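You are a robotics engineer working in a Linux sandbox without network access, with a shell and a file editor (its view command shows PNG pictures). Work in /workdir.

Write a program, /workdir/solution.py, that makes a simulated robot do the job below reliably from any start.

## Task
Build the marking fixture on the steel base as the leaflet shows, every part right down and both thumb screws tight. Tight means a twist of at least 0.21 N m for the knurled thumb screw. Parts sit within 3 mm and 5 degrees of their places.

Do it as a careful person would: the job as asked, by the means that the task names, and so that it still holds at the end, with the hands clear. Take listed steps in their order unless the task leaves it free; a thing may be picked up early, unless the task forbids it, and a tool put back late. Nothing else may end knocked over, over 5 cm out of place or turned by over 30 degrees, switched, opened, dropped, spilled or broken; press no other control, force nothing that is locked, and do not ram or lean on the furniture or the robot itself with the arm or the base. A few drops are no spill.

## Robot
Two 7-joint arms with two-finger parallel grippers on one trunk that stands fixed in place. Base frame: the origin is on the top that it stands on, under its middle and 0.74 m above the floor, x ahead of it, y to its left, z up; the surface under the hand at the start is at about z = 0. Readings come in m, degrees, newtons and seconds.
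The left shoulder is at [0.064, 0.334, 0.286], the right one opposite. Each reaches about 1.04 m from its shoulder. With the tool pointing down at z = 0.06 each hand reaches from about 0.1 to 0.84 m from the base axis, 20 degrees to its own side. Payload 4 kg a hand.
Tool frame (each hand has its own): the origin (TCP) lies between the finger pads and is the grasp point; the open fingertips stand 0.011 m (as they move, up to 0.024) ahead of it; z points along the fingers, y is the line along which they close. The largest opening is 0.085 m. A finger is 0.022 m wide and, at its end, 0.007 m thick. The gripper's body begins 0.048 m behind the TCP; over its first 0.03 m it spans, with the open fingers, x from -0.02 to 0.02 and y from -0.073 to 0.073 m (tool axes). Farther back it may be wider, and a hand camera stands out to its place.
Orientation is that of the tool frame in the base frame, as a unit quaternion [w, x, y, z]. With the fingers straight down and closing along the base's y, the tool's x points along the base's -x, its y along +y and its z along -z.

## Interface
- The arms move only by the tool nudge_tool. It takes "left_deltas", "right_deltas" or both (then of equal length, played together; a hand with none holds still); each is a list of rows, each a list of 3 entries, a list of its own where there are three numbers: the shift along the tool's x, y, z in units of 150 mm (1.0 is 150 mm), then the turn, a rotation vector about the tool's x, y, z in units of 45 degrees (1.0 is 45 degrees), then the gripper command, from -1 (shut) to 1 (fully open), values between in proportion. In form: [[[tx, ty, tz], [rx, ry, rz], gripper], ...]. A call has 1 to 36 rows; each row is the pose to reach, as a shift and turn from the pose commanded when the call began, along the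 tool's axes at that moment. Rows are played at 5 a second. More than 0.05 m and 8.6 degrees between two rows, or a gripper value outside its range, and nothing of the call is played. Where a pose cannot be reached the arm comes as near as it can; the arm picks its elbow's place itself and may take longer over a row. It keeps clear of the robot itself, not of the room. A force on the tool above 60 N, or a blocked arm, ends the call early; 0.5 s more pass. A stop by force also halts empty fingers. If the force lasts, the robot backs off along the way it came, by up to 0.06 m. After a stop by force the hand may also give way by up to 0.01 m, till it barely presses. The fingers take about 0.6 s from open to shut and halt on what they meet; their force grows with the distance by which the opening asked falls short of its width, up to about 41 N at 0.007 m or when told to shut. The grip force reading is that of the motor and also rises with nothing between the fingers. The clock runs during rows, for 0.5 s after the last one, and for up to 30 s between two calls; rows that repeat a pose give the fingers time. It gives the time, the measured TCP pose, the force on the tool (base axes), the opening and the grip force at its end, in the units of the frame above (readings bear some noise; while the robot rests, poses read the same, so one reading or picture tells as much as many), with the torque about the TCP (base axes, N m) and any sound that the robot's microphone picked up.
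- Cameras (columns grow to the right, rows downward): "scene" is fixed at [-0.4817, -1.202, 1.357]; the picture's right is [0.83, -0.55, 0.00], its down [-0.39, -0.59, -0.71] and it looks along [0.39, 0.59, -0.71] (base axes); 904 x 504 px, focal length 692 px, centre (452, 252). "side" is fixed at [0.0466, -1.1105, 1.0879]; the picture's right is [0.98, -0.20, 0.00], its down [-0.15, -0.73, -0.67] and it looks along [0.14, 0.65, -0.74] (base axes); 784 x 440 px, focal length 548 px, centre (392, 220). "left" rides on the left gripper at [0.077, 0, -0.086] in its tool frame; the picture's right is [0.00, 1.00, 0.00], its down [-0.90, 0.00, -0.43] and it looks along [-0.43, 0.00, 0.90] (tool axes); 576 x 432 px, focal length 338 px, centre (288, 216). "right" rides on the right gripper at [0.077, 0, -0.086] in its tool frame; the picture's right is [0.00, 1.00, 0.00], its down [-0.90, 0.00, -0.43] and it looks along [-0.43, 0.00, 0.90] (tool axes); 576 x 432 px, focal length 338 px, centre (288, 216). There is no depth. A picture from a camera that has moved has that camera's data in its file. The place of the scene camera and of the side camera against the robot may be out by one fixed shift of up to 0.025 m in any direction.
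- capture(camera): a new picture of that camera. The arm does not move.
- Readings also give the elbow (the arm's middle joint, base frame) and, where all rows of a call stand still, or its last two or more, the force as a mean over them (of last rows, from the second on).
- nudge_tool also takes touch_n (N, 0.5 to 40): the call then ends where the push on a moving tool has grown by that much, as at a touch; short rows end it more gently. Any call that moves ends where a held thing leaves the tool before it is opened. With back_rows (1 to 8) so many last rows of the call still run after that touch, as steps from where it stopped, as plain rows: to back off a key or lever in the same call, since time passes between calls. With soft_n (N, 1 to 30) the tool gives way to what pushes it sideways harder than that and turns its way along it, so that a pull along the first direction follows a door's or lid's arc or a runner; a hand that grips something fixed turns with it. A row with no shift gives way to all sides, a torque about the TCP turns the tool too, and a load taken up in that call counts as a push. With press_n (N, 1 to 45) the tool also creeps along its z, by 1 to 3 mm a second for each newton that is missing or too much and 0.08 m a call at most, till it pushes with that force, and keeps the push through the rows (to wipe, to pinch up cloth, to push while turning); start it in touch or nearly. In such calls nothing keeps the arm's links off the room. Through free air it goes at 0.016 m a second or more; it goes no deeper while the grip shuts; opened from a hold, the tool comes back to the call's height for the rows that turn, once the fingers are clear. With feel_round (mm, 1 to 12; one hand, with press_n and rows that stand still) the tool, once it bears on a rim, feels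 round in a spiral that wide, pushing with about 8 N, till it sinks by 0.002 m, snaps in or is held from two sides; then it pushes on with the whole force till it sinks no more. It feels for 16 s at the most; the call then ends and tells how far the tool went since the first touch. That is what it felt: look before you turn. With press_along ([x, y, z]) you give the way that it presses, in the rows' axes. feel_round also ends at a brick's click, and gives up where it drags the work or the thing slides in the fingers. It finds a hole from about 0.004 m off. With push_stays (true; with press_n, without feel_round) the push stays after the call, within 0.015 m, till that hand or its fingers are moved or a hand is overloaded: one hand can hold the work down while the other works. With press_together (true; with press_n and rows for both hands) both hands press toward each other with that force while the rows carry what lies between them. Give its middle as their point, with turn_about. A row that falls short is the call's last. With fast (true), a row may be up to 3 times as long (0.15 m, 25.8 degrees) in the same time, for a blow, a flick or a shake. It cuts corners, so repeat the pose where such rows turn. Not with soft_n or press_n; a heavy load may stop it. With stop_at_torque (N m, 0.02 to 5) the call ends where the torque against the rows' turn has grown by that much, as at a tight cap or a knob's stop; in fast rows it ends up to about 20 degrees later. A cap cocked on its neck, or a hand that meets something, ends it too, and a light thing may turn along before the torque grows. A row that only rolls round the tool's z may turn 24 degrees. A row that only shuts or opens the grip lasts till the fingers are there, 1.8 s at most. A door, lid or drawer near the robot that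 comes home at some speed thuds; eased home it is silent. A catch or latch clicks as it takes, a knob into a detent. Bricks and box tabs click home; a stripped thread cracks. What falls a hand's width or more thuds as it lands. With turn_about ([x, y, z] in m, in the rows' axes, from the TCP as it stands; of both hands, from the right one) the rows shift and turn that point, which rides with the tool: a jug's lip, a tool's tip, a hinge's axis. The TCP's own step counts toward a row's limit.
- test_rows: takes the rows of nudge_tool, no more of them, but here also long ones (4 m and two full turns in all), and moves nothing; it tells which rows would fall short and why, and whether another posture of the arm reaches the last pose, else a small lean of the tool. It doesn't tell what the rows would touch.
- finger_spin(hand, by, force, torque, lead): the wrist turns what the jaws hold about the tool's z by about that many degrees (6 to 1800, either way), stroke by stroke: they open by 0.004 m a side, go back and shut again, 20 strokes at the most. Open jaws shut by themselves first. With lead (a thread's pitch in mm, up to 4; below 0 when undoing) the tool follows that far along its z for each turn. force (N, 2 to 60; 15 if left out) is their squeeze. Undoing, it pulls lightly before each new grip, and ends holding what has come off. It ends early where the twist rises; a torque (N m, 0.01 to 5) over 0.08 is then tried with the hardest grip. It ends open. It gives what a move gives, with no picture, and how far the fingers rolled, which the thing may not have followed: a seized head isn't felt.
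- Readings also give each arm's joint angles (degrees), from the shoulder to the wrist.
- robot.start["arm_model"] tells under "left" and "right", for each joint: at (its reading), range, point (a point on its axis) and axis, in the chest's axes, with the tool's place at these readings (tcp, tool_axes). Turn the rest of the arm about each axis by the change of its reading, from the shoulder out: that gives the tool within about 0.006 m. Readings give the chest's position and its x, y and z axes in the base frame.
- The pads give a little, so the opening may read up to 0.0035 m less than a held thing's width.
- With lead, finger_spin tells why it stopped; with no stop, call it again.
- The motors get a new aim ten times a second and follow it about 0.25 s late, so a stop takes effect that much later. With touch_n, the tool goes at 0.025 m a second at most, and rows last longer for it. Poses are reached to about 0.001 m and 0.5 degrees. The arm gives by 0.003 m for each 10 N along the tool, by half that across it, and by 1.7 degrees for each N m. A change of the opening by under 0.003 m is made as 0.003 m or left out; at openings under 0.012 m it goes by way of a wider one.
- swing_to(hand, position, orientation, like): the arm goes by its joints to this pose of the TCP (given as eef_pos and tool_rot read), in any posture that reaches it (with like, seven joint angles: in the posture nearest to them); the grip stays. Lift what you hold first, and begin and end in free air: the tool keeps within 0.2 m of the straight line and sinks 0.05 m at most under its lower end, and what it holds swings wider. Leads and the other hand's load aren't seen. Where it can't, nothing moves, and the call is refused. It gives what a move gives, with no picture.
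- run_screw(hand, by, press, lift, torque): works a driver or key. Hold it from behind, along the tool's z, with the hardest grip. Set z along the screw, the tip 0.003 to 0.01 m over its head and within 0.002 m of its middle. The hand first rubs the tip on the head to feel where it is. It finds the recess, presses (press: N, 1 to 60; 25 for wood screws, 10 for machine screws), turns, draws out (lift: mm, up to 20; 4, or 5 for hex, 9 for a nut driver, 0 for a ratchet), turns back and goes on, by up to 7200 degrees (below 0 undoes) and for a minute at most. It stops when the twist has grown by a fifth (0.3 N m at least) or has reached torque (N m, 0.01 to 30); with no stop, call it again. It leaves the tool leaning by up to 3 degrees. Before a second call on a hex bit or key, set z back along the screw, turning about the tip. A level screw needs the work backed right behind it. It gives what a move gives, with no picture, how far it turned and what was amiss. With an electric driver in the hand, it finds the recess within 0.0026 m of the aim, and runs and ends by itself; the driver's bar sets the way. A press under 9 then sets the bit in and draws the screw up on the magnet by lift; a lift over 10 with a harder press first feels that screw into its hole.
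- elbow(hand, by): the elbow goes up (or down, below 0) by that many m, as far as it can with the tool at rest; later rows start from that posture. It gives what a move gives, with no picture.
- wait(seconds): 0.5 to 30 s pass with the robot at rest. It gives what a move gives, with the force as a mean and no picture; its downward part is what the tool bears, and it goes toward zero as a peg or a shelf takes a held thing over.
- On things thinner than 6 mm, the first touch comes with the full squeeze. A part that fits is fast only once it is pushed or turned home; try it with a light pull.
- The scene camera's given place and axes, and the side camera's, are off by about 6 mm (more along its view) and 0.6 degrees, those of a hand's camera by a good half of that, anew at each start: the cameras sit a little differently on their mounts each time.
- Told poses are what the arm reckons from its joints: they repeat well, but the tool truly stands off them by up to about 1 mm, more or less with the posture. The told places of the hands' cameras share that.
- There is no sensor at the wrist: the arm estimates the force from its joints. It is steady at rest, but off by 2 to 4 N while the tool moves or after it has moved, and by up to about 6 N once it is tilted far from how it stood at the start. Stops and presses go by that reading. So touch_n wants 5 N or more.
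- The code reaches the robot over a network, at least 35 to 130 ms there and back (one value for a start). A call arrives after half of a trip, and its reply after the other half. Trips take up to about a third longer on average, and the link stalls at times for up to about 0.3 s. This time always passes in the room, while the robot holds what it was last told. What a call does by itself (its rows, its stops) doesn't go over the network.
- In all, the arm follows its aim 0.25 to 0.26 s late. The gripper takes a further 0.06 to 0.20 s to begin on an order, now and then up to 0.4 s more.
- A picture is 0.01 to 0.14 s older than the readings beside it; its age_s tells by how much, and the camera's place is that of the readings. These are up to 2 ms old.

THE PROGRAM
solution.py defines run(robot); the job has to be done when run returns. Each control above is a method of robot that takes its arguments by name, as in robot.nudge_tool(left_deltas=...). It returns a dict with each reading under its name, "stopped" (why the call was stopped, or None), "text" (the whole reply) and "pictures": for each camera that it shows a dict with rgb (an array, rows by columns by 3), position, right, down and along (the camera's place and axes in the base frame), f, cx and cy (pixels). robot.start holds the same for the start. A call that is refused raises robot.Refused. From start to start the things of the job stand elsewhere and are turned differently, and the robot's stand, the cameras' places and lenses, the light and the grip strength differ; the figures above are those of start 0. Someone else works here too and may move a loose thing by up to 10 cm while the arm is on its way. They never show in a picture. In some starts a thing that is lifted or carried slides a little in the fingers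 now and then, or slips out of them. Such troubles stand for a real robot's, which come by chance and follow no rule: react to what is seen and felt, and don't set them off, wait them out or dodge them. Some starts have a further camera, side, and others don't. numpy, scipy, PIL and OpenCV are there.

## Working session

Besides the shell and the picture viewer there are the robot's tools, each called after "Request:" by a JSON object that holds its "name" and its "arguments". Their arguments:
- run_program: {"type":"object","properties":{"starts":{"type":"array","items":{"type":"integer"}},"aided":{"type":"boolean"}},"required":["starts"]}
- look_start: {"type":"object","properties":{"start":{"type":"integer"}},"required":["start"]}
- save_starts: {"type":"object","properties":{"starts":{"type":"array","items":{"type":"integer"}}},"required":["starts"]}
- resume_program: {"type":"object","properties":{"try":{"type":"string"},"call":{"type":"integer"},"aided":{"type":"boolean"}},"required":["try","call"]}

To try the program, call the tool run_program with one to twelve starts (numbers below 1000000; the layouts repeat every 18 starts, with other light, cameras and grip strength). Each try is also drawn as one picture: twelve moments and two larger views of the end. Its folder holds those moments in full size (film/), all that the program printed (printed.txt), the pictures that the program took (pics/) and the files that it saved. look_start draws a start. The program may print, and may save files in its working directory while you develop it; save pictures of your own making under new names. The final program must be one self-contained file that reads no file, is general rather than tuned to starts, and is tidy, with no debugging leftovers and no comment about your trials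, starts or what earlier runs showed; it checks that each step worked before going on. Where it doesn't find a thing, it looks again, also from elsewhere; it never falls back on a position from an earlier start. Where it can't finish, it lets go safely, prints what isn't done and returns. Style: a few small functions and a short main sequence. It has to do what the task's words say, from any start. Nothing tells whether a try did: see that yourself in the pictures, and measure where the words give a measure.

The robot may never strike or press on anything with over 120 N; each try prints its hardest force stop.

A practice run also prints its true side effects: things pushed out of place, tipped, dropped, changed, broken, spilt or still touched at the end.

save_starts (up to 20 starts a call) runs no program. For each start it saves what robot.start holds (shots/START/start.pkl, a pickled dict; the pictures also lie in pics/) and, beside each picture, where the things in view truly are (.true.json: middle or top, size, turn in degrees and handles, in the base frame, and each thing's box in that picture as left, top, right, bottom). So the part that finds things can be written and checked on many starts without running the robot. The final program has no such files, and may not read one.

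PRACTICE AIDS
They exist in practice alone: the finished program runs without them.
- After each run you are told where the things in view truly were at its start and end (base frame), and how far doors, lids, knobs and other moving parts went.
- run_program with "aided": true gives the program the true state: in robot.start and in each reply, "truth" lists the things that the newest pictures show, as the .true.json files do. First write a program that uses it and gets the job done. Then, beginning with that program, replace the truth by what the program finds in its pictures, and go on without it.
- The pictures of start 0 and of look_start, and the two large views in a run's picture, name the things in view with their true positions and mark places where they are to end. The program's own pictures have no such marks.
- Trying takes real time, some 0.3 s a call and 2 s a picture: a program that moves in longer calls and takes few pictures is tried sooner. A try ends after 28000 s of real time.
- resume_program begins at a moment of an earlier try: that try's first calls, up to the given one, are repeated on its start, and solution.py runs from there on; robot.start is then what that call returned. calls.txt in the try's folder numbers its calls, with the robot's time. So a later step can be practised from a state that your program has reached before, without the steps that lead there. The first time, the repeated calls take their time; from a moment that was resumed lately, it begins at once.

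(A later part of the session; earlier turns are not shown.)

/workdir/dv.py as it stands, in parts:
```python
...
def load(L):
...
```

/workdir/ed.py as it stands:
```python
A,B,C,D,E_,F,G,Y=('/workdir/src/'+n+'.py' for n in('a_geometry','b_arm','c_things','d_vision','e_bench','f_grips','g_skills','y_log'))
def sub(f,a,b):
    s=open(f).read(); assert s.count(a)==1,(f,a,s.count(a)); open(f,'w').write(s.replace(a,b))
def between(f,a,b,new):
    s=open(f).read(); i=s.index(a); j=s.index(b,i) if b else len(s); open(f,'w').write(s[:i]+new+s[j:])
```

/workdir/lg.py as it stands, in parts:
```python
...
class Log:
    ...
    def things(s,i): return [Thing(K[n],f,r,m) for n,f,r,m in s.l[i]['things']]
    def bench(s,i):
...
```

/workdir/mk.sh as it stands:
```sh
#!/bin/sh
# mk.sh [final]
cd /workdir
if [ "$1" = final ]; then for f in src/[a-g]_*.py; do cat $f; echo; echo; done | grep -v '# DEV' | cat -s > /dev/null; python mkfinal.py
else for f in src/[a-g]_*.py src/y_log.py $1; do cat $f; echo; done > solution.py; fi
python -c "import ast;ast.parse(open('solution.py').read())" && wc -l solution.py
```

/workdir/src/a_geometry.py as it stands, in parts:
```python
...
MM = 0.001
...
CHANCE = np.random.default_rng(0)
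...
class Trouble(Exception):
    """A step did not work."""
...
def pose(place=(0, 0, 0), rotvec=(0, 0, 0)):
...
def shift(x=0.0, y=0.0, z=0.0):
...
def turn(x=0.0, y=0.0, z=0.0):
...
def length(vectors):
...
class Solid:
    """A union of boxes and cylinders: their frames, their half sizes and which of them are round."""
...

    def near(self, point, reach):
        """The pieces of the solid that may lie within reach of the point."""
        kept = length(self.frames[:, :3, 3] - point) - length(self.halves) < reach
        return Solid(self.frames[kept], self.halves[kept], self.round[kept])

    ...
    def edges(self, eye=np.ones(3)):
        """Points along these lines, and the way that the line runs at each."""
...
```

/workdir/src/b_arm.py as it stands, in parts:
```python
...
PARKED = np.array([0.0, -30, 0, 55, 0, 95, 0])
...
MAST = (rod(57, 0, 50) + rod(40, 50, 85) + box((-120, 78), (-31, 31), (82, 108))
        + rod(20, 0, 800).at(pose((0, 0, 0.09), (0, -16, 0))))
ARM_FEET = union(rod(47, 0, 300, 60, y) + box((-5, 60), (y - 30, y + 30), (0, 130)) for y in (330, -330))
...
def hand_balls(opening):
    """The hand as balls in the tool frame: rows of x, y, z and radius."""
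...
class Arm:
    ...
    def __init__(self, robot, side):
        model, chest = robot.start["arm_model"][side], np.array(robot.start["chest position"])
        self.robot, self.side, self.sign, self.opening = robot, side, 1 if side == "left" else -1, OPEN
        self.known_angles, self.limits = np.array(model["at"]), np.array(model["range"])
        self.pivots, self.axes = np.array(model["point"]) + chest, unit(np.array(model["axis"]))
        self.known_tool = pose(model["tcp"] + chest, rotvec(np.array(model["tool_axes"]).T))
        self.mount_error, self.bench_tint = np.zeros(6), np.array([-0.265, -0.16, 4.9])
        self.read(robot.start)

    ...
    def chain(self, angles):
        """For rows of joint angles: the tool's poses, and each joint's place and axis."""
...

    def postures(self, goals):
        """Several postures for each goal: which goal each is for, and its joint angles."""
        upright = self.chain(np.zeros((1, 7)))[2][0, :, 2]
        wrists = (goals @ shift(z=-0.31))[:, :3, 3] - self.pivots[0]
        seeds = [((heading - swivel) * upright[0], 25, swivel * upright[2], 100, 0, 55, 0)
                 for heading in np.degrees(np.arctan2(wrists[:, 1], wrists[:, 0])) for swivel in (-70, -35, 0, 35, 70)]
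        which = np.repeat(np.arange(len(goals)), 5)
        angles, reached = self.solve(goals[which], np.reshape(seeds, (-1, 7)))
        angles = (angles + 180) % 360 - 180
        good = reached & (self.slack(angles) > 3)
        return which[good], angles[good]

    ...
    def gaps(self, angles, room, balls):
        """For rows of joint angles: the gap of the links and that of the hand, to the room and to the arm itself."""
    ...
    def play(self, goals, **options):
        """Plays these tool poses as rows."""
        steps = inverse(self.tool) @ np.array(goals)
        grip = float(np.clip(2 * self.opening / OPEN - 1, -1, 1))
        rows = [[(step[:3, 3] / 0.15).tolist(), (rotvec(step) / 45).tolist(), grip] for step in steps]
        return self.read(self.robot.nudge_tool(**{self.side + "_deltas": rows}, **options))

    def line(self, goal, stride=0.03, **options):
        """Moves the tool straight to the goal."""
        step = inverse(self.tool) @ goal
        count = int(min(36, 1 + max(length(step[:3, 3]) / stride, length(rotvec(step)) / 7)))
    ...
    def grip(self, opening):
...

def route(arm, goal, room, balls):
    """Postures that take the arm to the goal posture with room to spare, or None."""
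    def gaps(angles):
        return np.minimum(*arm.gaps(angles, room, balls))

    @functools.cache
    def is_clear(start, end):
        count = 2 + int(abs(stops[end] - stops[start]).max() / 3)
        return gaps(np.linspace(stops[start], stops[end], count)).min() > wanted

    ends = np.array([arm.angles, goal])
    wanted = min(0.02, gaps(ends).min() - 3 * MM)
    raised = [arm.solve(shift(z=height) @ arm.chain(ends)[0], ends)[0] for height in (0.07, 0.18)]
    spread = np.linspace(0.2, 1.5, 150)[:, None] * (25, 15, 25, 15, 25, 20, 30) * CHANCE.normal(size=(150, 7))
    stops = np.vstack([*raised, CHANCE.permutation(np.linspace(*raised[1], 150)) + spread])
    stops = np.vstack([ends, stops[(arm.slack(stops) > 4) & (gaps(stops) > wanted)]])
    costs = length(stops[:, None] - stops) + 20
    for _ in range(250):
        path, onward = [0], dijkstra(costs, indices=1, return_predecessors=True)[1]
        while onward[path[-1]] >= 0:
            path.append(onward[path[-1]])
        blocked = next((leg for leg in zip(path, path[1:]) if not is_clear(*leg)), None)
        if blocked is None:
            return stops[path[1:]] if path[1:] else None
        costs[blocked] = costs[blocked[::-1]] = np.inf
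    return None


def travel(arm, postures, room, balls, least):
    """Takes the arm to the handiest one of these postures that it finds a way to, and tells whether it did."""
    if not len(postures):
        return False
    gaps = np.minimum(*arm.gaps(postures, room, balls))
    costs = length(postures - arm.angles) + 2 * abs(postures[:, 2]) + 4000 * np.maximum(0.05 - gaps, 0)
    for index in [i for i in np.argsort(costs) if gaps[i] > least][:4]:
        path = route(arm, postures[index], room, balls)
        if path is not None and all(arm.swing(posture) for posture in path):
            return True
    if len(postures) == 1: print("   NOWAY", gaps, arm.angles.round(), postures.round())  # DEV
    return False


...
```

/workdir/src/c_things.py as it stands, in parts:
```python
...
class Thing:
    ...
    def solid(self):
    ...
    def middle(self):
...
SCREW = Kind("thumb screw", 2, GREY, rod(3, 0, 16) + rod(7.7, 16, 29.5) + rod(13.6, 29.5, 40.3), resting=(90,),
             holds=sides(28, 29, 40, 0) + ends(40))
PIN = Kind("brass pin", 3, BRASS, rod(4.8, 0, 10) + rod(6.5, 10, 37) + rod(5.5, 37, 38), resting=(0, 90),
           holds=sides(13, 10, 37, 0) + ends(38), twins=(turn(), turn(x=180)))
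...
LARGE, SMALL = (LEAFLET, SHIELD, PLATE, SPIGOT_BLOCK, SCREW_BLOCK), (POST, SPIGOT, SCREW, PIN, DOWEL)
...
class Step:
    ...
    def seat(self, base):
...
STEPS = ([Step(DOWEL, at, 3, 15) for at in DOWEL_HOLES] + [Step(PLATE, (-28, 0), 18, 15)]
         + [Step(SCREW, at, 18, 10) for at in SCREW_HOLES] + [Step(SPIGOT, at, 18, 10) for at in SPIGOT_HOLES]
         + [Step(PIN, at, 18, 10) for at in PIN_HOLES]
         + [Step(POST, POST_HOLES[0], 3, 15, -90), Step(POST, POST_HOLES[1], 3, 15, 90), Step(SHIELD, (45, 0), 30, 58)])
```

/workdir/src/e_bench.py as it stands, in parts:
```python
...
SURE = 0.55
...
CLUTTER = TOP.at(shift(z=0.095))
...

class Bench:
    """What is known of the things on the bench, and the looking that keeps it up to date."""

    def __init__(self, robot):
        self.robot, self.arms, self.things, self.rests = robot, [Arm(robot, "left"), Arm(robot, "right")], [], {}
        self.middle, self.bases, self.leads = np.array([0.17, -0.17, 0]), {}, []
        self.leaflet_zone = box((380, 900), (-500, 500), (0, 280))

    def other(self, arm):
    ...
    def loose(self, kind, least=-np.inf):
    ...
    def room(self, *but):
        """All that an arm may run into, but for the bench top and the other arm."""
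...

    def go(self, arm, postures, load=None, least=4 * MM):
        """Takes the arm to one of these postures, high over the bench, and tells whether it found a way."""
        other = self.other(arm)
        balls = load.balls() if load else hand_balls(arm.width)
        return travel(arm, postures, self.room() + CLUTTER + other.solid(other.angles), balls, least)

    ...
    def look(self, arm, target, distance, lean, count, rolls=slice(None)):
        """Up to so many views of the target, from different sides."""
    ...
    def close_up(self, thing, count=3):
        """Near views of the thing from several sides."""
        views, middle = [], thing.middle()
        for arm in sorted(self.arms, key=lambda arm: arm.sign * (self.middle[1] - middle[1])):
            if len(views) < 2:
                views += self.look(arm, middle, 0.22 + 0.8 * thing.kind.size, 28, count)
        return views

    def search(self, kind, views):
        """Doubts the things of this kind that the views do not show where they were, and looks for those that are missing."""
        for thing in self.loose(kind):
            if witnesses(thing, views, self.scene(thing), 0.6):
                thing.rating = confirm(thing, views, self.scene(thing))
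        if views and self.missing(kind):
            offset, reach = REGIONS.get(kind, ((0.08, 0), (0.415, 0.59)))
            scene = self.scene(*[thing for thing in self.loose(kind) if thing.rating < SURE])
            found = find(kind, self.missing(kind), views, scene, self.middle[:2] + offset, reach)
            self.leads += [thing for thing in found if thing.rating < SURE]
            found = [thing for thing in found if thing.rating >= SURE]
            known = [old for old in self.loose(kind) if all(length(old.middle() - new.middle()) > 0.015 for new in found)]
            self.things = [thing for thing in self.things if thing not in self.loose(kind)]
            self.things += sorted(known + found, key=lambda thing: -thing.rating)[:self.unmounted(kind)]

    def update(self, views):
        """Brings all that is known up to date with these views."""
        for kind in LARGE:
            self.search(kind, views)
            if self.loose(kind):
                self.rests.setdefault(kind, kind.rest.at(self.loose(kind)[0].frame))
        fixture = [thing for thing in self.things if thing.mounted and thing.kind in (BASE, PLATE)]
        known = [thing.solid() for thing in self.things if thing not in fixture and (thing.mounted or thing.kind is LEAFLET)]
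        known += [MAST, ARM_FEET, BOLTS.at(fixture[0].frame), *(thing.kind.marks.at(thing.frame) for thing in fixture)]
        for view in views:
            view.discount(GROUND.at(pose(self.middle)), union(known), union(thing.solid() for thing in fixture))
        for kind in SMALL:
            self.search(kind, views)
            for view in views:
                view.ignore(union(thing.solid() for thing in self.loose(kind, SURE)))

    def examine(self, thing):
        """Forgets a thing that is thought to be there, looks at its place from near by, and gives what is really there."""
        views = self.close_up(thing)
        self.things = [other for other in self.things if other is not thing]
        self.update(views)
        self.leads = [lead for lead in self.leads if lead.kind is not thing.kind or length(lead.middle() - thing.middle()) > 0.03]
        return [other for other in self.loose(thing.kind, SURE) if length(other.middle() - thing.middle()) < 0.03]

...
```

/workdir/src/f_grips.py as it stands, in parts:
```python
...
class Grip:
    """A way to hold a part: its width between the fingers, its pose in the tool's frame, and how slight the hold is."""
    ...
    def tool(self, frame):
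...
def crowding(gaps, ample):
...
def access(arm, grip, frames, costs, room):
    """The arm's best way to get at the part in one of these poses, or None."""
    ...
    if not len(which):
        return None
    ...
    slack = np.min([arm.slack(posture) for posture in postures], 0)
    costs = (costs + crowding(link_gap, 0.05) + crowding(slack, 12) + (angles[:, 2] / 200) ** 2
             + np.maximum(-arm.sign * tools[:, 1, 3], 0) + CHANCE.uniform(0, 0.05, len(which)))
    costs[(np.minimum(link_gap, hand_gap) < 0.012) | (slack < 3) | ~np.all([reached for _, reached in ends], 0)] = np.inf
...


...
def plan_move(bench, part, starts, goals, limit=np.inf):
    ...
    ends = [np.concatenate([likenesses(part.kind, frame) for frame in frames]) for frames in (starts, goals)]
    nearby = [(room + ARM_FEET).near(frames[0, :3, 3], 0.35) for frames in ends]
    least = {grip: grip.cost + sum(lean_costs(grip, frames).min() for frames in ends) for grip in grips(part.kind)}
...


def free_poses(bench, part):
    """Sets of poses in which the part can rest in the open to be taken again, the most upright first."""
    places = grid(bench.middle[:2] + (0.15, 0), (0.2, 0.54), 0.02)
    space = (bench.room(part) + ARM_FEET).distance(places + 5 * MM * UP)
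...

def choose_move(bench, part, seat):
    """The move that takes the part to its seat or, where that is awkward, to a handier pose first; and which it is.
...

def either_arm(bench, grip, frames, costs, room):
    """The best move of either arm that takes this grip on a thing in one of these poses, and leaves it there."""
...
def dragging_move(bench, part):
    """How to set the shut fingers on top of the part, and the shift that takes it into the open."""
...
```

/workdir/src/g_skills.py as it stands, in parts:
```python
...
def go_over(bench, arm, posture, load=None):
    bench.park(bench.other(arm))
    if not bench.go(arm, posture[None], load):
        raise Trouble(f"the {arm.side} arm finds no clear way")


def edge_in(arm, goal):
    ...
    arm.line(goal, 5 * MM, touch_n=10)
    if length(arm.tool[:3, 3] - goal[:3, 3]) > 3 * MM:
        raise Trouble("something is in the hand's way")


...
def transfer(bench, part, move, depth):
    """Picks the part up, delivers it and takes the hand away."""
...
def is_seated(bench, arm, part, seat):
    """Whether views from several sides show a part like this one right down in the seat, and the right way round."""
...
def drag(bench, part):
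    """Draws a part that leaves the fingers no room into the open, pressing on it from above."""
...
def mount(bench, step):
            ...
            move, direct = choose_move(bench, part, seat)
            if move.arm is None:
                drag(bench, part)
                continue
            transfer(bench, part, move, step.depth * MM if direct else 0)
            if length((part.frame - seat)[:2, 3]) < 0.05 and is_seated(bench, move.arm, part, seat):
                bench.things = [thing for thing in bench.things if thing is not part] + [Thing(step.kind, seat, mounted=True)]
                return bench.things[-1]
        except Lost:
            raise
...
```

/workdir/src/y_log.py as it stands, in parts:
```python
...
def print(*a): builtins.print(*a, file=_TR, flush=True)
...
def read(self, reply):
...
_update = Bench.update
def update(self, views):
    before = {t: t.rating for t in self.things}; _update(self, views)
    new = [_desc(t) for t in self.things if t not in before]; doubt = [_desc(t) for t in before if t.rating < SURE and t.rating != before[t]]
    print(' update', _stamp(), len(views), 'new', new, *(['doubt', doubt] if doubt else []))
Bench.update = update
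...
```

```bash
cd /workdir && python - <<'E'
from ed import *
sub(A,'''    def near(self, point, reach):''','''    def grown(self, by):
        return Solid(self.frames, self.halves + by, self.round)

    def near(self, point, reach):''')
sub(B,'''        self.mount_error, self.bench_tint = np.zeros(6), np.array([-0.265, -0.16, 4.9])
''','''        self.mount_error, self.bench_tint, self.dead_ends = np.zeros(6), np.array([-0.265, -0.16, 4.9]), np.zeros((0, 7))
''')
sub(B,'''    def postures(self, goals):''','''    def shun(self, angles):
        """Remembers a posture that turned out to be of no use."""
        self.dead_ends = np.vstack([self.dead_ends, angles])

    def postures(self, goals):''')
sub(B,'''        return self.read(self.robot.nudge_tool(**{self.side + "_deltas": rows}, **options))
''','''        try:
            return self.read(self.robot.nudge_tool(**{self.side + "_deltas": rows}, **options))
        except self.robot.Refused as refusal:
            raise Trouble(str(refusal))
''')
sub(B,'''def route(arm, goal, room, balls):
    """Postures that take the arm to the goal posture with room to spare, or None."""''','''def route(arm, start, goal, room, balls):
    """Postures that take the arm from one posture to another with room to spare, or None."""''')
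sub(B,'ends = np.array([arm.angles, goal])','ends = np.array([start, goal])')
sub(B,'''    def is_clear(start, end):
        count = 2 + int(abs(stops[end] - stops[start]).max() / 3)
        return gaps(np.linspace(stops[start], stops[end], count)).min() > wanted''','''    def is_clear(first, last):
        count = 2 + int(abs(stops[last] - stops[first]).max() / 3)
        return gaps(np.linspace(stops[first], stops[last], count)).min() > wanted''')
sub(B,'''    stops = np.vstack([*raised, CHANCE.permutation(np.linspace(*raised[1], 150)) + spread])
''','''    upright = [ends * (1, share, 1, 1, 1, 1, 1) for share in (0.6, 0.3, 0)] + [ends * (1, 0, 1, 0, 1, 0, 1) + PARKED * (0, 0, 0, 1, 0, 1, 0)]
    stops = np.vstack([*raised, *upright, CHANCE.permutation(np.linspace(*raised[1], 150)) + spread])
''')
sub(B,'path = route(arm, postures[index], room, balls)','path = route(arm, arm.angles, postures[index], room, balls)')
sub(E_,'''    def go(self, arm, postures, load=None, least=4 * MM):''','''    def airspace(self, arm, other_angles):
        """All that this arm has to keep clear of on its way, with the other one in that posture."""
        return self.room() + CLUTTER + self.other(arm).solid(other_angles)

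    def go(self, arm, postures, load=None, least=4 * MM):''')
sub(E_,'''        other = self.other(arm)
        balls = load.balls() if load else hand_balls(arm.width)
        return travel(arm, postures, self.room() + CLUTTER + other.solid(other.angles), balls, least)''','''        balls = load.balls() if load else hand_balls(arm.width)
        return travel(arm, postures, self.airspace(arm, self.other(arm).angles), balls, least)''')
sub(E_,'''        for arm in sorted(self.arms, key=lambda arm: arm.sign * (self.middle[1] - middle[1])):
            if len(views) < 2:
                views += self.look(arm, middle, 0.22 + 0.8 * thing.kind.size, 28, count)''','''        arms = sorted(self.arms, key=lambda arm: arm.sign * (self.middle[1] - middle[1]))
        for distance, arm in itertools.product((0.22, 0.3, 0.4), arms):
            if len(views) < 2:
                views += self.look(arm, middle, distance + 0.8 * thing.kind.size, 28, count)''')
sub(E_,'def search(self, kind, views):','def search(self, kind, views, expected=None):')
sub(E_,'''            self.leads += [thing''','''            for thing in found:
                thing.rating += 0.08 * is_at(thing, expected)
            self.leads += [thing''')
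sub(E_,'''    def update(self, views):
        """Brings all that is known up to date with these views."""
        for kind in LARGE:
            self.search(kind, views)''','''    def update(self, views, expected=None):
        """Brings all that is known up to date with these views; a thing that was expected needs less proof."""
        for kind in LARGE:
            self.search(kind, views, expected)''')
sub(E_,'''        for kind in SMALL:
            self.search(kind, views)''','''        for kind in SMALL:
            self.search(kind, views, expected)''')
sub(E_,'''        self.update(views)
        self.leads = [lead for lead in self.leads if lead.kind is not thing.kind or length(lead.middle() - thing.middle()) > 0.03]
        return [other for other in self.loose(thing.kind, SURE) if length(other.middle() - thing.middle()) < 0.03]''','''        self.update(views, thing)
        self.leads = [lead for lead in self.leads if not is_at(lead, thing)]
        return [other for other in self.loose(thing.kind, SURE) if is_at(other, thing)]''')
sub(E_,'''class Bench:''','''def is_at(thing, expected):
    return expected is not None and thing.kind is expected.kind and length(thing.middle() - expected.middle()) < 0.03


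class Bench:''')
sub(Y,'''def update(self, views):
    before = {t: t.rating for t in self.things}; _update(self, views)''','''def update(self, views, expected=None):
    before = {t: t.rating for t in self.things}; _update(self, views, expected)''')
sub(F,'''    costs = (costs + crowding(link_gap, 0.05) + crowding(slack, 12) + (angles[:, 2] / 200) ** 2
''','''    shunned = sum(crowding(length(posture[:, None] - arm.dead_ends), 150).sum(1) for posture in postures[:3])
    costs = (costs + crowding(link_gap, 0.05) + crowding(slack, 12) + (angles[:, 2] / 200) ** 2 + shunned / 2
''')
sub(F,'nearby = [(room + ARM_FEET).near(','nearby = [(room + ARM_FEET.grown(0.011)).near(')
sub(F,'(0.15, 0), (0.2, 0.54), 0.02)','(0.15, 0), (0.2, 0.48), 0.02)')
sub(F,'''def either_arm(''','''def can_carry(bench, move):
    """Whether there is a way for the loaded hand; if not, the arm will shun the posture that it was to end in."""
    is_clear = route(move.arm, move.pick.loaded, move.place.loaded, bench.airspace(move.arm, PARKED), move.grip.balls()) is not None
    if not is_clear:
        print("  CANNOT CARRY", move.pick.loaded.round(), move.place.loaded.round())  # DEV
        move.arm.shun(move.place.loaded)
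    return is_clear


def either_arm(''')
sub(G,'''    if not bench.go(arm, posture[None], load):
''','''    if not bench.go(arm, posture[None], load):
        arm.shun(posture)
''')
sub(G,'''    if length(arm.tool[:3, 3] - goal[:3, 3]) > 3 * MM:
''','''    if length(arm.tool[:3, 3] - goal[:3, 3]) > 3 * MM:
        arm.shun(arm.angles)
''')
sub(G,'''            if move.arm is None:
                drag(bench, part)
                continue
            transfer(bench, part, move, step.depth * MM if direct else 0)
            if length((part.frame - seat)[:2, 3]) < 0.05 and is_seated(bench, move.arm, part, seat):
                bench.things = [thing for thing in bench.things if thing is not part] + [Thing(step.kind, seat, mounted=True)]
                return bench.things[-1]
''','''            if move.arm is None:
                drag(bench, part)
            elif can_carry(bench, move):
                transfer(bench, part, move, step.depth * MM if direct else 0)
                if length((part.frame - seat)[:2, 3]) < 0.05 and is_seated(bench, move.arm, part, seat):
                    part.frame, part.rating, part.mounted = seat, 1, True
                    return part
''')
E
./mk.sh; export OMP_NUM_THREADS=1; python - <<'E'
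from lg import *
L=Log('024_start52')
b=L.bench(141); arm=b.arms[1]; start=np.array([-45.,24,-36,118,36,32,135]); x=L.l[142]['extra']; gr=Grip(SCREW,x['width'],x['held'])
for goal in ([142.,71,57,99,24,52,-122],[139,86,77,82,-6,71,-99]):
  for k in range(2): t=time.time(); r=route(arm,start,np.array(goal,float),b.airspace(arm,PARKED),gr.balls()); print(r if r is None else r.round(),time.time()-t)
L=Log('024_start53'); b=L.bench(176); b.things=[t for t in b.things if t.kind is not PIN or t.mounted]
rot=turn(z=130)@turn(y=90); part=Thing(PIN,pose((0.146,0.635,0.0065))@rot@shift(z=-0.019)); b.things.append(part)
print(b.middle, part.solid().edges()[0][:,1].max())
m,d=choose_move(b,part,STEPS[10].seat(b.things[0].frame)); print(m.cost,d)
try: print(dragging_move(b,part)[0].cost)
except Trouble as e: print(e)
E
python t_mv.py 024_start47:24:dowel
```

```text
1572 solution.py
None 6.039900779724121
None 6.402522563934326
None 5.404757976531982
None 5.395110130310059
[0.2919 0.0454 0.    ] 0.6530901762725365
inf True
there is no room for the hand at the brass pin
024_start47:24:dowel [ 0.43  -0.252  0.015] 180 direct C0.79 right g0.77 c0.01/0.01 lean0/0 5s
024_start47:24:dowel [ 0.143 -0.341  0.015] 180 ASIDE C1.79 right g0.49 c0.84/0.46 lean45/45 10s
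```

```bash
cd /workdir && export OMP_NUM_THREADS=1; python - <<'E'
from lg import *
L=Log('024_start52')
b=L.bench(141); arm=b.arms[1]; start=np.array([-45.,24,-36,118,36,32,135]); x=L.l[142]['extra']; gr=Grip(SCREW,x['width'],x['held'])
goal=np.array([142.,71,57,99,24,52,-122]); room=b.airspace(arm,PARKED)
for end in (goal*(1,0,1,1,1,1,1),goal*(1,0,1,0,1,0,1)+PARKED*(0,0,0,1,0,1,0)):
    print(np.array(arm.gaps(np.linspace(goal,end,14),room,gr.balls())).round(3))
print(arm.chain(goal[None])[1][0].round(2), arm.chain(goal[None])[0][0].round(2))
for name,s in (('mast',MAST),('left',b.arms[0].solid(PARKED)),('clutter',CLUTTER)): print(name,np.array(arm.gaps(np.linspace(goal,goal*(1,0,1,1,1,1,1),14),s,gr.balls())).min(0).round(3))
E
```

```text
[[ 0.036  0.021  0.002 -0.019 -0.042 -0.057 -0.038 -0.017  0.012  0.043  0.071  0.102  0.131  0.131]
 [ 0.022  0.037  0.054  0.072  0.07   0.07   0.072  0.077  0.087  0.098  0.114  0.133  0.14   0.152]]
[[ 0.036  0.027  0.015 -0.002 -0.024 -0.049 -0.06  -0.026  0.001  0.037  0.078  0.123  0.131  0.131]
 [ 0.022  0.048  0.047  0.033  0.025  0.032  0.047  0.064  0.086  0.108  0.127  0.128  0.135  0.163]]
[[ 0.06 -0.33  0.16]
 [ 0.06 -0.33  0.29]
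 [-0.09 -0.2   0.35]
 [-0.25 -0.08  0.42]
 [-0.15  0.06  0.3 ]
 [-0.1   0.13  0.24]
 [ 0.06  0.13  0.19]] [[ 0.26 -0.01  0.96  0.2 ]
 [-0.01 -1.   -0.    0.13]
 [ 0.96 -0.01 -0.26  0.15]
 [ 0.    0.    0.    1.  ]]
mast [ 0.036  0.021  0.002 -0.019 -0.042 -0.057 -0.038 -0.017  0.012  0.043  0.071  0.102  0.134  0.165]
left [0.096 0.089 0.077 0.072 0.07  0.07  0.072 0.077 0.089 0.107 0.123 0.133 0.14  0.152]
clutter [0.022 0.037 0.054 0.073 0.078 0.078 0.084 0.098 0.116 0.131 0.131 0.131 0.131 0.131]
```

```bash
cd /workdir && ls && wc -l src/*.py && cat mk.sh
```

```text
body.py
col1.py
crops.py
data
dev_list.py
dv.py
ed.py
kin0.py
lg.py
lib0.py
meas1.py
mk.sh
mkr.py
mkx.py
old
pics
runs
sheet.py
shots
show_survey.py
showlog.py
solution.py
src
start0
t_base.py
t_case.py
t_close.py
t_dbg.py
t_find.py
t_leaf.py
t_mask.py
t_mem.py
t_mv.py
t_odd.py
t_one.py
t_ortho.py
t_over.py
t_plan.py
t_post.py
t_rand.py
t_stat.py
t_stat2.py
t_tint.py
t_x.py
tf.sh
tp.sh
tr.sh
util0.py
v
x1.py
x2.py
x3.py
x4.py
x5.py
x6.py
x7.py
  168 src/a_geometry.py
  225 src/b_arm.py
  120 src/c_things.py
  314 src/d_vision.py
  198 src/e_bench.py
  221 src/f_grips.py
  233 src/g_skills.py
   52 src/x_dev.py
   33 src/x_survey.py
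   85 src/y_log.py
    1 src/z_drop.py
 1650 total
#!/bin/sh
# mk.sh [final]
cd /workdir
if [ "$1" = final ]; then for f in src/[a-g]_*.py; do cat $f; echo; echo; done | grep -v '# DEV' | cat -s > /dev/null; python mkfinal.py
else for f in src/[a-g]_*.py src/y_log.py $1; do cat $f; echo; done > solution.py; fi
python -c "import ast;ast.parse(open('solution.py').read())" && wc -l solution.py
```

```bash
cd /workdir && cat src/a_*.py src/b_*.py
```

```text
"""Builds the marking fixture on the steel base, in the order of the leaflet.

The hand cameras find every thing by matching its known shape. Each part is taken with a grip that
leaves the hand room both where it lies and where it goes, felt into its place, and checked there.
Lengths are in metres (shapes in millimetres), angles in degrees, poses are 4 x 4 matrices.
"""
import collections
import functools
import itertools
from dataclasses import dataclass, field

import cv2
import numpy as np
from scipy.sparse.csgraph import dijkstra
from scipy.spatial.transform import Rotation

MM = 0.001
UP = np.array([0.0, 0.0, 1.0])
CHANCE = np.random.default_rng(0)
BOX_LINES = np.array([[np.roll((0, a, b), k), np.roll((1, 0, 0), k)] for k in range(3) for a in (1, -1) for b in (1, -1)])
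RIM_LINES = np.array([[(np.cos(a), np.sin(a), z), (-0.13 * np.sin(a), 0.13 * np.cos(a), 0)]
                      for a in np.arange(24) * np.pi / 12 for z in (1, -1)])


class Trouble(Exception):
    """A step did not work."""


class Lost(Trouble):
    """A thing is nowhere to be seen."""


# ---------------------------------------------------------------- poses and solids

def pose(place=(0, 0, 0), rotvec=(0, 0, 0)):
    frame = np.eye(4)
    frame[:3, :3] = Rotation.from_rotvec(rotvec, degrees=True).as_matrix()
    frame[:3, 3] = place
    return frame


def shift(x=0.0, y=0.0, z=0.0):
    return pose((x, y, z))


def turn(x=0.0, y=0.0, z=0.0):
    return pose(rotvec=(x, y, z))


def rotvec(frame):
    return Rotation.from_matrix(frame[..., :3, :3]).as_rotvec(degrees=True)


def apply(frame, points):
    return points @ np.swapaxes(frame[..., :3, :3], -1, -2) + frame[..., None, :3, 3]


def inverse(frame):
    return np.linalg.inv(frame)


def length(vectors):
    return np.linalg.norm(vectors, axis=-1)


def unit(vectors):
    return vectors / (length(vectors)[..., None] + 1e-12)


def tilt(frame):
    return np.degrees(np.arccos(np.clip(frame[2, 2], -1, 1)))


def turned_about(point, rotation):
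    """The motion that turns a thing about this point."""
    return pose(point, rotation) @ pose(-np.asarray(point))


@dataclass
class Solid:
    """A union of boxes and cylinders: their frames, their half sizes and which of them are round."""
    frames: np.ndarray = field(default_factory=lambda: np.zeros((0, 4, 4)))
    halves: np.ndarray = field(default_factory=lambda: np.zeros((0, 3)))
    round: np.ndarray = field(default_factory=lambda: np.zeros(0, bool))

    def __add__(self, other):
        return Solid(*(np.concatenate(pair) for pair in zip(vars(self).values(), vars(other).values())))

    def at(self, frame):
        return Solid(frame @ self.frames, self.halves, self.round)

    def grown(self, by):
        return Solid(self.frames, self.halves + by, self.round)

    def near(self, point, reach):
        """The pieces of the solid that may lie within reach of the point."""
        kept = length(self.frames[:, :3, 3] - point) - length(self.halves) < reach
        return Solid(self.frames[kept], self.halves[kept], self.round[kept])

    def middle(self):
        return np.average(self.frames[:, :3, 3], 0, self.halves.prod(1))

    def distance(self, points):
        """How far each point lies outside the solid (below 0: inside)."""
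        nearest = np.full(points.shape[:-1], np.inf)
        for frame, half, is_round in zip(self.frames, self.halves, self.round):
            x, y, z = np.moveaxis(abs((points - frame[:3, 3]) @ frame[:3, :3]), -1, 0)
            over = np.array([np.hypot(x, y) - half[0], z - half[2]] if is_round else
                            [x - half[0], y - half[1], z - half[2]])
            outside = np.sqrt((np.maximum(over, 0) ** 2).sum(0))
            nearest = np.minimum(nearest, outside + np.minimum(over.max(0), 0))
        return nearest

    def hides(self, eye, points, grow=-0.3 * MM):
        """Whether the solid stands between the eye and each point."""
        back, half = inverse(self.frames), self.halves[..., None] + grow
        start = apply(back, eye[None]).swapaxes(1, 2)
        way = back[:, :3, :3] @ (points - eye).T + 1e-12
        near, far = -start / way - half / abs(way), -start / way + half / abs(way)
        start, way, radius = start[self.round, :2], way[self.round, :2], half[self.round, 0]
        a, b = (way ** 2).sum(1), (way * start).sum(1)
        square = b * b - a * ((start ** 2).sum(1) - radius ** 2)
        root = np.sign(square) * np.sqrt(abs(square))
        near[self.round, :2], far[self.round, :2] = ((-b - root) / a)[:, None], ((-b + root) / a)[:, None]
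        return (np.maximum(near.max(1), 0) < np.minimum(far.min(1), 1)).any(0)

    def lines(self, eye):
        """The solid's edges and outlines as seen from the eye: their middles, and the ways from there to their ends."""
        lines = []
        for frame, half, is_round in zip(self.frames, self.halves, self.round):
            unit_lines = BOX_LINES
            if is_round:
                x, y, _ = (eye - frame[:3, 3]) @ frame[:3, :3]
                sides = np.arctan2(y, x) + np.arccos(min(1, half[0] / np.hypot(x, y))) * np.array([1, -1])
                unit_lines = np.vstack([RIM_LINES, [[(np.cos(a), np.sin(a), 0), UP] for a in sides]])
            unit_lines = unit_lines[(unit_lines[:, 0, half == 0] >= 0).all(1)]
            lines.append(unit_lines * half @ frame[:3, :3].T + [frame[:3, 3], (0, 0, 0)])
        return np.concatenate(lines).swapaxes(0, 1)

    def edges(self, eye=np.ones(3)):
        """Points along these lines, and the way that the line runs at each."""
        middles, ways = self.lines(eye)
        counts = np.minimum(np.ceil(length(ways) / (1.5 * MM)), 14).astype(int)
        which = np.repeat(np.arange(len(counts)), counts)
        shares = 1 - (2 * (np.cumsum(counts)[which] - np.arange(len(which))) - 1) / counts[which]
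        return middles[which] + 0.9 * shares[:, None] * ways[which], unit(ways[which])

    def lowest(self):
        """The height of the solid's lowest point."""
        x, y, z = (abs(self.frames[:, 2, :3]) * self.halves).T
        return (self.frames[:, 2, 3] - z - np.where(self.round, np.hypot(x, y), x + y)).min()


def box(x, y, z, is_round=False):
    """A box between these (low, high) limits, in millimetres."""
    low, high = np.array([x, y, z], float).T * MM
    return Solid(pose((low + high) / 2)[None], (high - low)[None] / 2, np.array([is_round]))


def rod(radius, low, high, x=0, y=0):
    """An upright cylinder, in millimetres."""
    return box((x - radius, x + radius), (y - radius, y + radius), (low, high), True)


def union(solids):
    return sum(solids, Solid())


# ---------------------------------------------------------------- the robot

OPEN = 0.085
DOWN = turn(y=180)
PARKED = np.array([0.0, -30, 0, 55, 0, 95, 0])
CAMERA = pose((0.077, 0, -0.0865), (-20.0, -20.0, 88.37))
MAST = (rod(57, 0, 50) + rod(40, 50, 85) + box((-120, 78), (-31, 31), (82, 108))
        + rod(20, 0, 800).at(pose((0, 0, 0.09), (0, -16, 0))))
ARM_FEET = union(rod(47, 0, 300, 60, y) + box((-5, 60), (y - 30, y + 30), (0, 130)) for y in (330, -330))


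def fingertip(opening):
    """How far the fingertips stand ahead of the TCP at this opening."""
    return np.sqrt(0.0572 ** 2 - (opening / 2 - 0.005) ** 2) - 0.033


@functools.cache
def hand_balls(opening):
    """The hand as balls in the tool frame: rows of x, y, z and radius."""
    side, tip = opening / 2 / MM, fingertip(opening) / MM
    finger = [(x, side + y, tip - z, 0) for x in (-11, -5.5, 0, 5.5, 11)
              for y, z in ((0, 0), (3.5, 0), (7, 0), (0, 7), (13, 7), (0, 14), (13, 14), (0, 22), (14, 22))]
    knuckle, joint = np.array([0, 58, -62 - 0.3 * side, 12]), np.array([0, side + 21, tip - 47, 12])
    links = [*np.linspace(joint, knuckle, 4), (0, side + 8, tip - 32, 7), (0, side + 7, tip - 47, 11),
             (0, side / 2 + 10, tip - 65, 12), (0, 12, -62, 13), (0, 32, -80, 13)]
    finger += [np.add(ball, (x, 0, 0, 0)) for ball in links for x in (-7, 7)]
    half = finger + [(62, 28, -160, 22), (-42, 6, -100, 17), (-42, 6, -115, 17)]
    body = [(82, 0, -102, 22), (55, 0, -118, 12), (62, 0, -160, 22)] + [(0, 0, -z, 41) for z in range(125, 260, 25)]
    return np.vstack([half, np.multiply(half, (1, -1, 1, 1)), body]) * MM


def clearance(balls, frames, solid):
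    """The least gap between the solid and these balls, for each frame that they are put in."""
    return (solid.distance(apply(frames, balls[:, :3])) - balls[:, 3]).min(-1)


class Arm:
    """One arm: its kinematics, its readings and its commands."""

    def __init__(self, robot, side):
        model, chest = robot.start["arm_model"][side], np.array(robot.start["chest position"])
        self.robot, self.side, self.sign, self.opening = robot, side, 1 if side == "left" else -1, OPEN
        self.known_angles, self.limits = np.array(model["at"]), np.array(model["range"])
        self.pivots, self.axes = np.array(model["point"]) + chest, unit(np.array(model["axis"]))
        self.known_tool = pose(model["tcp"] + chest, rotvec(np.array(model["tool_axes"]).T))
        self.mount_error, self.bench_tint, self.dead_ends = np.zeros(6), np.array([-0.265, -0.16, 4.9]), np.zeros((0, 7))
        self.read(robot.start)

    def read(self, reply):
        w, *xyz = reply[self.side + "_tool_rot"]
        self.tool = pose(reply[self.side + "_eef_pos"], Rotation.from_quat([*xyz, w]).as_rotvec(degrees=True))
        self.angles = np.array(reply[self.side + "_joint angles"])
        self.force = np.array(reply[self.side + "_contact_force"])
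        self.width = reply[self.side + "_width"]
        return reply

    def chain(self, angles):
        """For rows of joint angles: the tool's poses, and each joint's place and axis."""
        frames, pivots, axes = np.tile(np.eye(4), (len(angles), 1, 1)), [], []
        for pivot, axis, change in zip(self.pivots, self.axes, (angles - self.known_angles).T):
            pivots.append(frames[:, :3, :3] @ pivot + frames[:, :3, 3])
            axes.append(frames[:, :3, :3] @ axis)
            step = np.tile(np.eye(4), (len(angles), 1, 1))
            step[:, :3, :3] = Rotation.from_rotvec(change[:, None] * axis, degrees=True).as_matrix()
            step[:, :3, 3] = pivot - step[:, :3, :3] @ pivot
            frames = frames @ step
        return frames @ self.known_tool, np.stack(pivots, 1), np.stack(axes, 1)

    def solve(self, goals, angles, rounds=25):
        """Joint angles near the given ones that reach the goals, and whether they do within the limits."""
        for _ in range(rounds):
            tools, pivots, axes = self.chain(angles)
            miss = np.hstack([goals[:, :3, 3] - tools[:, :3, 3], 0.3 * np.radians(rotvec(goals @ inverse(tools)))])
            slope = np.concatenate([np.cross(axes, tools[:, None, :3, 3] - pivots), 0.3 * axes], 2)
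            normal = slope.swapaxes(1, 2) @ slope + 1e-4 * np.eye(6)
            step = np.degrees(slope @ np.linalg.solve(normal, miss[..., None]))[..., 0]
            angles = angles + step / np.maximum(1, abs(step).max(1, keepdims=True) / 25)
        return angles, length(miss) < MM

    def slack(self, angles):
        return np.minimum(angles - self.limits[:, 0], self.limits[:, 1] - angles).min(-1)

    def shun(self, angles):
        """Remembers a posture that turned out to be of no use."""
        self.dead_ends = np.vstack([self.dead_ends, angles])

    def postures(self, goals):
        """Several postures for each goal: which goal each is for, and its joint angles."""
        upright = self.chain(np.zeros((1, 7)))[2][0, :, 2]
        wrists = (goals @ shift(z=-0.31))[:, :3, 3] - self.pivots[0]
        seeds = [((heading - swivel) * upright[0], 25, swivel * upright[2], 100, 0, 55, 0)
                 for heading in np.degrees(np.arctan2(wrists[:, 1], wrists[:, 0])) for swivel in (-70, -35, 0, 35, 70)]
        which = np.repeat(np.arange(len(goals)), 5)
        angles, reached = self.solve(goals[which], np.reshape(seeds, (-1, 7)))
        angles = (angles + 180) % 360 - 180
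        good = reached & (self.slack(angles) > 3)
        return which[good], angles[good]

    def links(self, angles):
        """The upper arm and forearm as balls (middles, radii) for rows of joint angles, and the tool's poses."""
        tools, pivots, _ = self.chain(angles)
        runs = [np.linspace(pivots[:, a], pivots[:, b], n, axis=1) for a, b, n in ((1, 3, 8), (3, 5, 7), (5, 6, 4))]
        return np.concatenate(runs, 1), np.repeat([0.06, 0.05, 0.045], [8, 7, 4]), tools

    def balls(self):
        """The arm and its hand as they stand, as balls."""
        (middles,), radii, _ = self.links(self.angles[None])
        hand = hand_balls(self.width)
        return np.vstack([np.c_[middles, radii], np.c_[apply(self.tool, hand[:, :3]), hand[:, 3]]])

    def solid(self, angles):
        """The arm in this posture, as something to keep clear of."""
        (middles,), radii, (tool,) = self.links(angles[None])
        hand = box((-60, 102), (-78, 78), (-180, 25)).at(tool)
        return hand + union(rod(r, -r, r).at(pose(middle)) for middle, r in zip(middles, radii / MM))

    def gaps(self, angles, room, balls):
        """For rows of joint angles: the gap of the links and that of the hand, to the room and to the arm itself."""
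        middles, radii, tools = self.links(angles)
        hand = apply(tools, balls[:, :3])
        links = (room.distance(middles) - radii).min(1)
        wrist = (ARM_FEET.distance(middles[:, 9:]) - radii[9:]).min(1)
        own = (length(hand[:, ::3, None] - middles[:, None, :8]) - radii[:8] - balls[::3, None, 3]).min((1, 2))
        return np.minimum.reduce([links, wrist, own]), ((room + ARM_FEET).distance(hand) - balls[:, 3]).min(1)

    def play(self, goals, **options):
        """Plays these tool poses as rows."""
        steps = inverse(self.tool) @ np.array(goals)
        grip = float(np.clip(2 * self.opening / OPEN - 1, -1, 1))
        rows = [[(step[:3, 3] / 0.15).tolist(), (rotvec(step) / 45).tolist(), grip] for step in steps]
        try:
            return self.read(self.robot.nudge_tool(**{self.side + "_deltas": rows}, **options))
        except self.robot.Refused as refusal:
            raise Trouble(str(refusal))

    def line(self, goal, stride=0.03, **options):
        """Moves the tool straight to the goal."""
        step = inverse(self.tool) @ goal
        count = int(min(36, 1 + max(length(step[:3, 3]) / stride, length(rotvec(step)) / 7)))
        shares = np.arange(1, count + 1) / count
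        return self.play([self.tool @ pose(step[:3, 3] * s, rotvec(step) * s) for s in shares], **options)

    def grip(self, opening):
        self.opening = opening
        self.play([self.tool] * 3)

    def trace(self, angles):
        """Takes the tool by rows along the curve that it would follow to this posture, and tells whether it got there."""
        tools = self.chain(np.linspace(self.angles, angles, 400))[0]
        steps = inverse(tools[:-1]) @ tools[1:]
        progress = np.cumsum(np.maximum(length(steps[:, :3, 3]) / 0.03, length(rotvec(steps)) / 6)).astype(int)
        goals = tools[[*np.nonzero(np.diff(progress))[0] + 1, -1]]
        for first in range(0, len(goals), 12):
            self.play(goals[first:first + 12])
            if length((self.tool - goals[first:first + 12][-1])[:3, 3]) > 0.01:
                return False
        return True

    def swing(self, angles, may_split=True):
        """Goes by the joints to this posture, by halves or by rows if need be, and tells whether it got there."""
        goal = self.chain(angles[None])[0][0]
        *xyz, w = Rotation.from_matrix(goal[:3, :3]).as_quat().tolist()
        try:
            reply = self.read(self.robot.swing_to(hand=self.side, position=goal[:3, 3].tolist(),
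                                                  orientation=[w, *xyz], like=angles.tolist()))
        except self.robot.Refused:
            print("   REFUSED", may_split, self.angles.round(), angles.round())  # DEV
            halves = ((self.angles + angles) / 2, angles)
            return all(self.swing(half, False) for half in halves) if may_split else self.trace(angles)
        if abs(self.angles - angles).max() > 30: print("   POSTURE", self.angles.round(), angles.round())  # DEV
        if reply["stopped"]:
            raise Trouble(reply["stopped"])
        return True


def route(arm, start, goal, room, balls):
    """Postures that take the arm from one posture to another with room to spare, or None."""
    def gaps(angles):
        return np.minimum(*arm.gaps(angles, room, balls))

    @functools.cache
    def is_clear(first, last):
        count = 2 + int(abs(stops[last] - stops[first]).max() / 3)
        return gaps(np.linspace(stops[first], stops[last], count)).min() > wanted

    ends = np.array([start, goal])
    wanted = min(0.02, gaps(ends).min() - 3 * MM)
    raised = [arm.solve(shift(z=height) @ arm.chain(ends)[0], ends)[0] for height in (0.07, 0.18)]
    spread = np.linspace(0.2, 1.5, 150)[:, None] * (25, 15, 25, 15, 25, 20, 30) * CHANCE.normal(size=(150, 7))
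    upright = [ends * (1, share, 1, 1, 1, 1, 1) for share in (0.6, 0.3, 0)] + [ends * (1, 0, 1, 0, 1, 0, 1) + PARKED * (0, 0, 0, 1, 0, 1, 0)]
    stops = np.vstack([*raised, *upright, CHANCE.permutation(np.linspace(*raised[1], 150)) + spread])
    stops = np.vstack([ends, stops[(arm.slack(stops) > 4) & (gaps(stops) > wanted)]])
    costs = length(stops[:, None] - stops) + 20
    for _ in range(250):
        path, onward = [0], dijkstra(costs, indices=1, return_predecessors=True)[1]
        while onward[path[-1]] >= 0:
            path.append(onward[path[-1]])
        blocked = next((leg for leg in zip(path, path[1:]) if not is_clear(*leg)), None)
        if blocked is None:
            return stops[path[1:]] if path[1:] else None
        costs[blocked] = costs[blocked[::-1]] = np.inf
    return None


def travel(arm, postures, room, balls, least):
    """Takes the arm to the handiest one of these postures that it finds a way to, and tells whether it did."""
    if not len(postures):
        return False
    gaps = np.minimum(*arm.gaps(postures, room, balls))
    costs = length(postures - arm.angles) + 2 * abs(postures[:, 2]) + 4000 * np.maximum(0.05 - gaps, 0)
    for index in [i for i in np.argsort(costs) if gaps[i] > least][:4]:
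        path = route(arm, arm.angles, postures[index], room, balls)
        if path is not None and all(arm.swing(posture) for posture in path):
            return True
    if len(postures) == 1: print("   NOWAY", gaps, arm.angles.round(), postures.round())  # DEV
    return False


def aims(eye, target):
    """Tool poses that put the hand's camera at the eye, looking at the target."""
    along = unit(np.subtract(target, eye))
    lean = unit(np.cross(-UP, along)) * np.degrees(np.arccos(-along[2]))
    return np.array([pose(eye, lean) @ DOWN @ turn(z=roll) @ inverse(CAMERA) for roll in range(0, 360, 15)])
```

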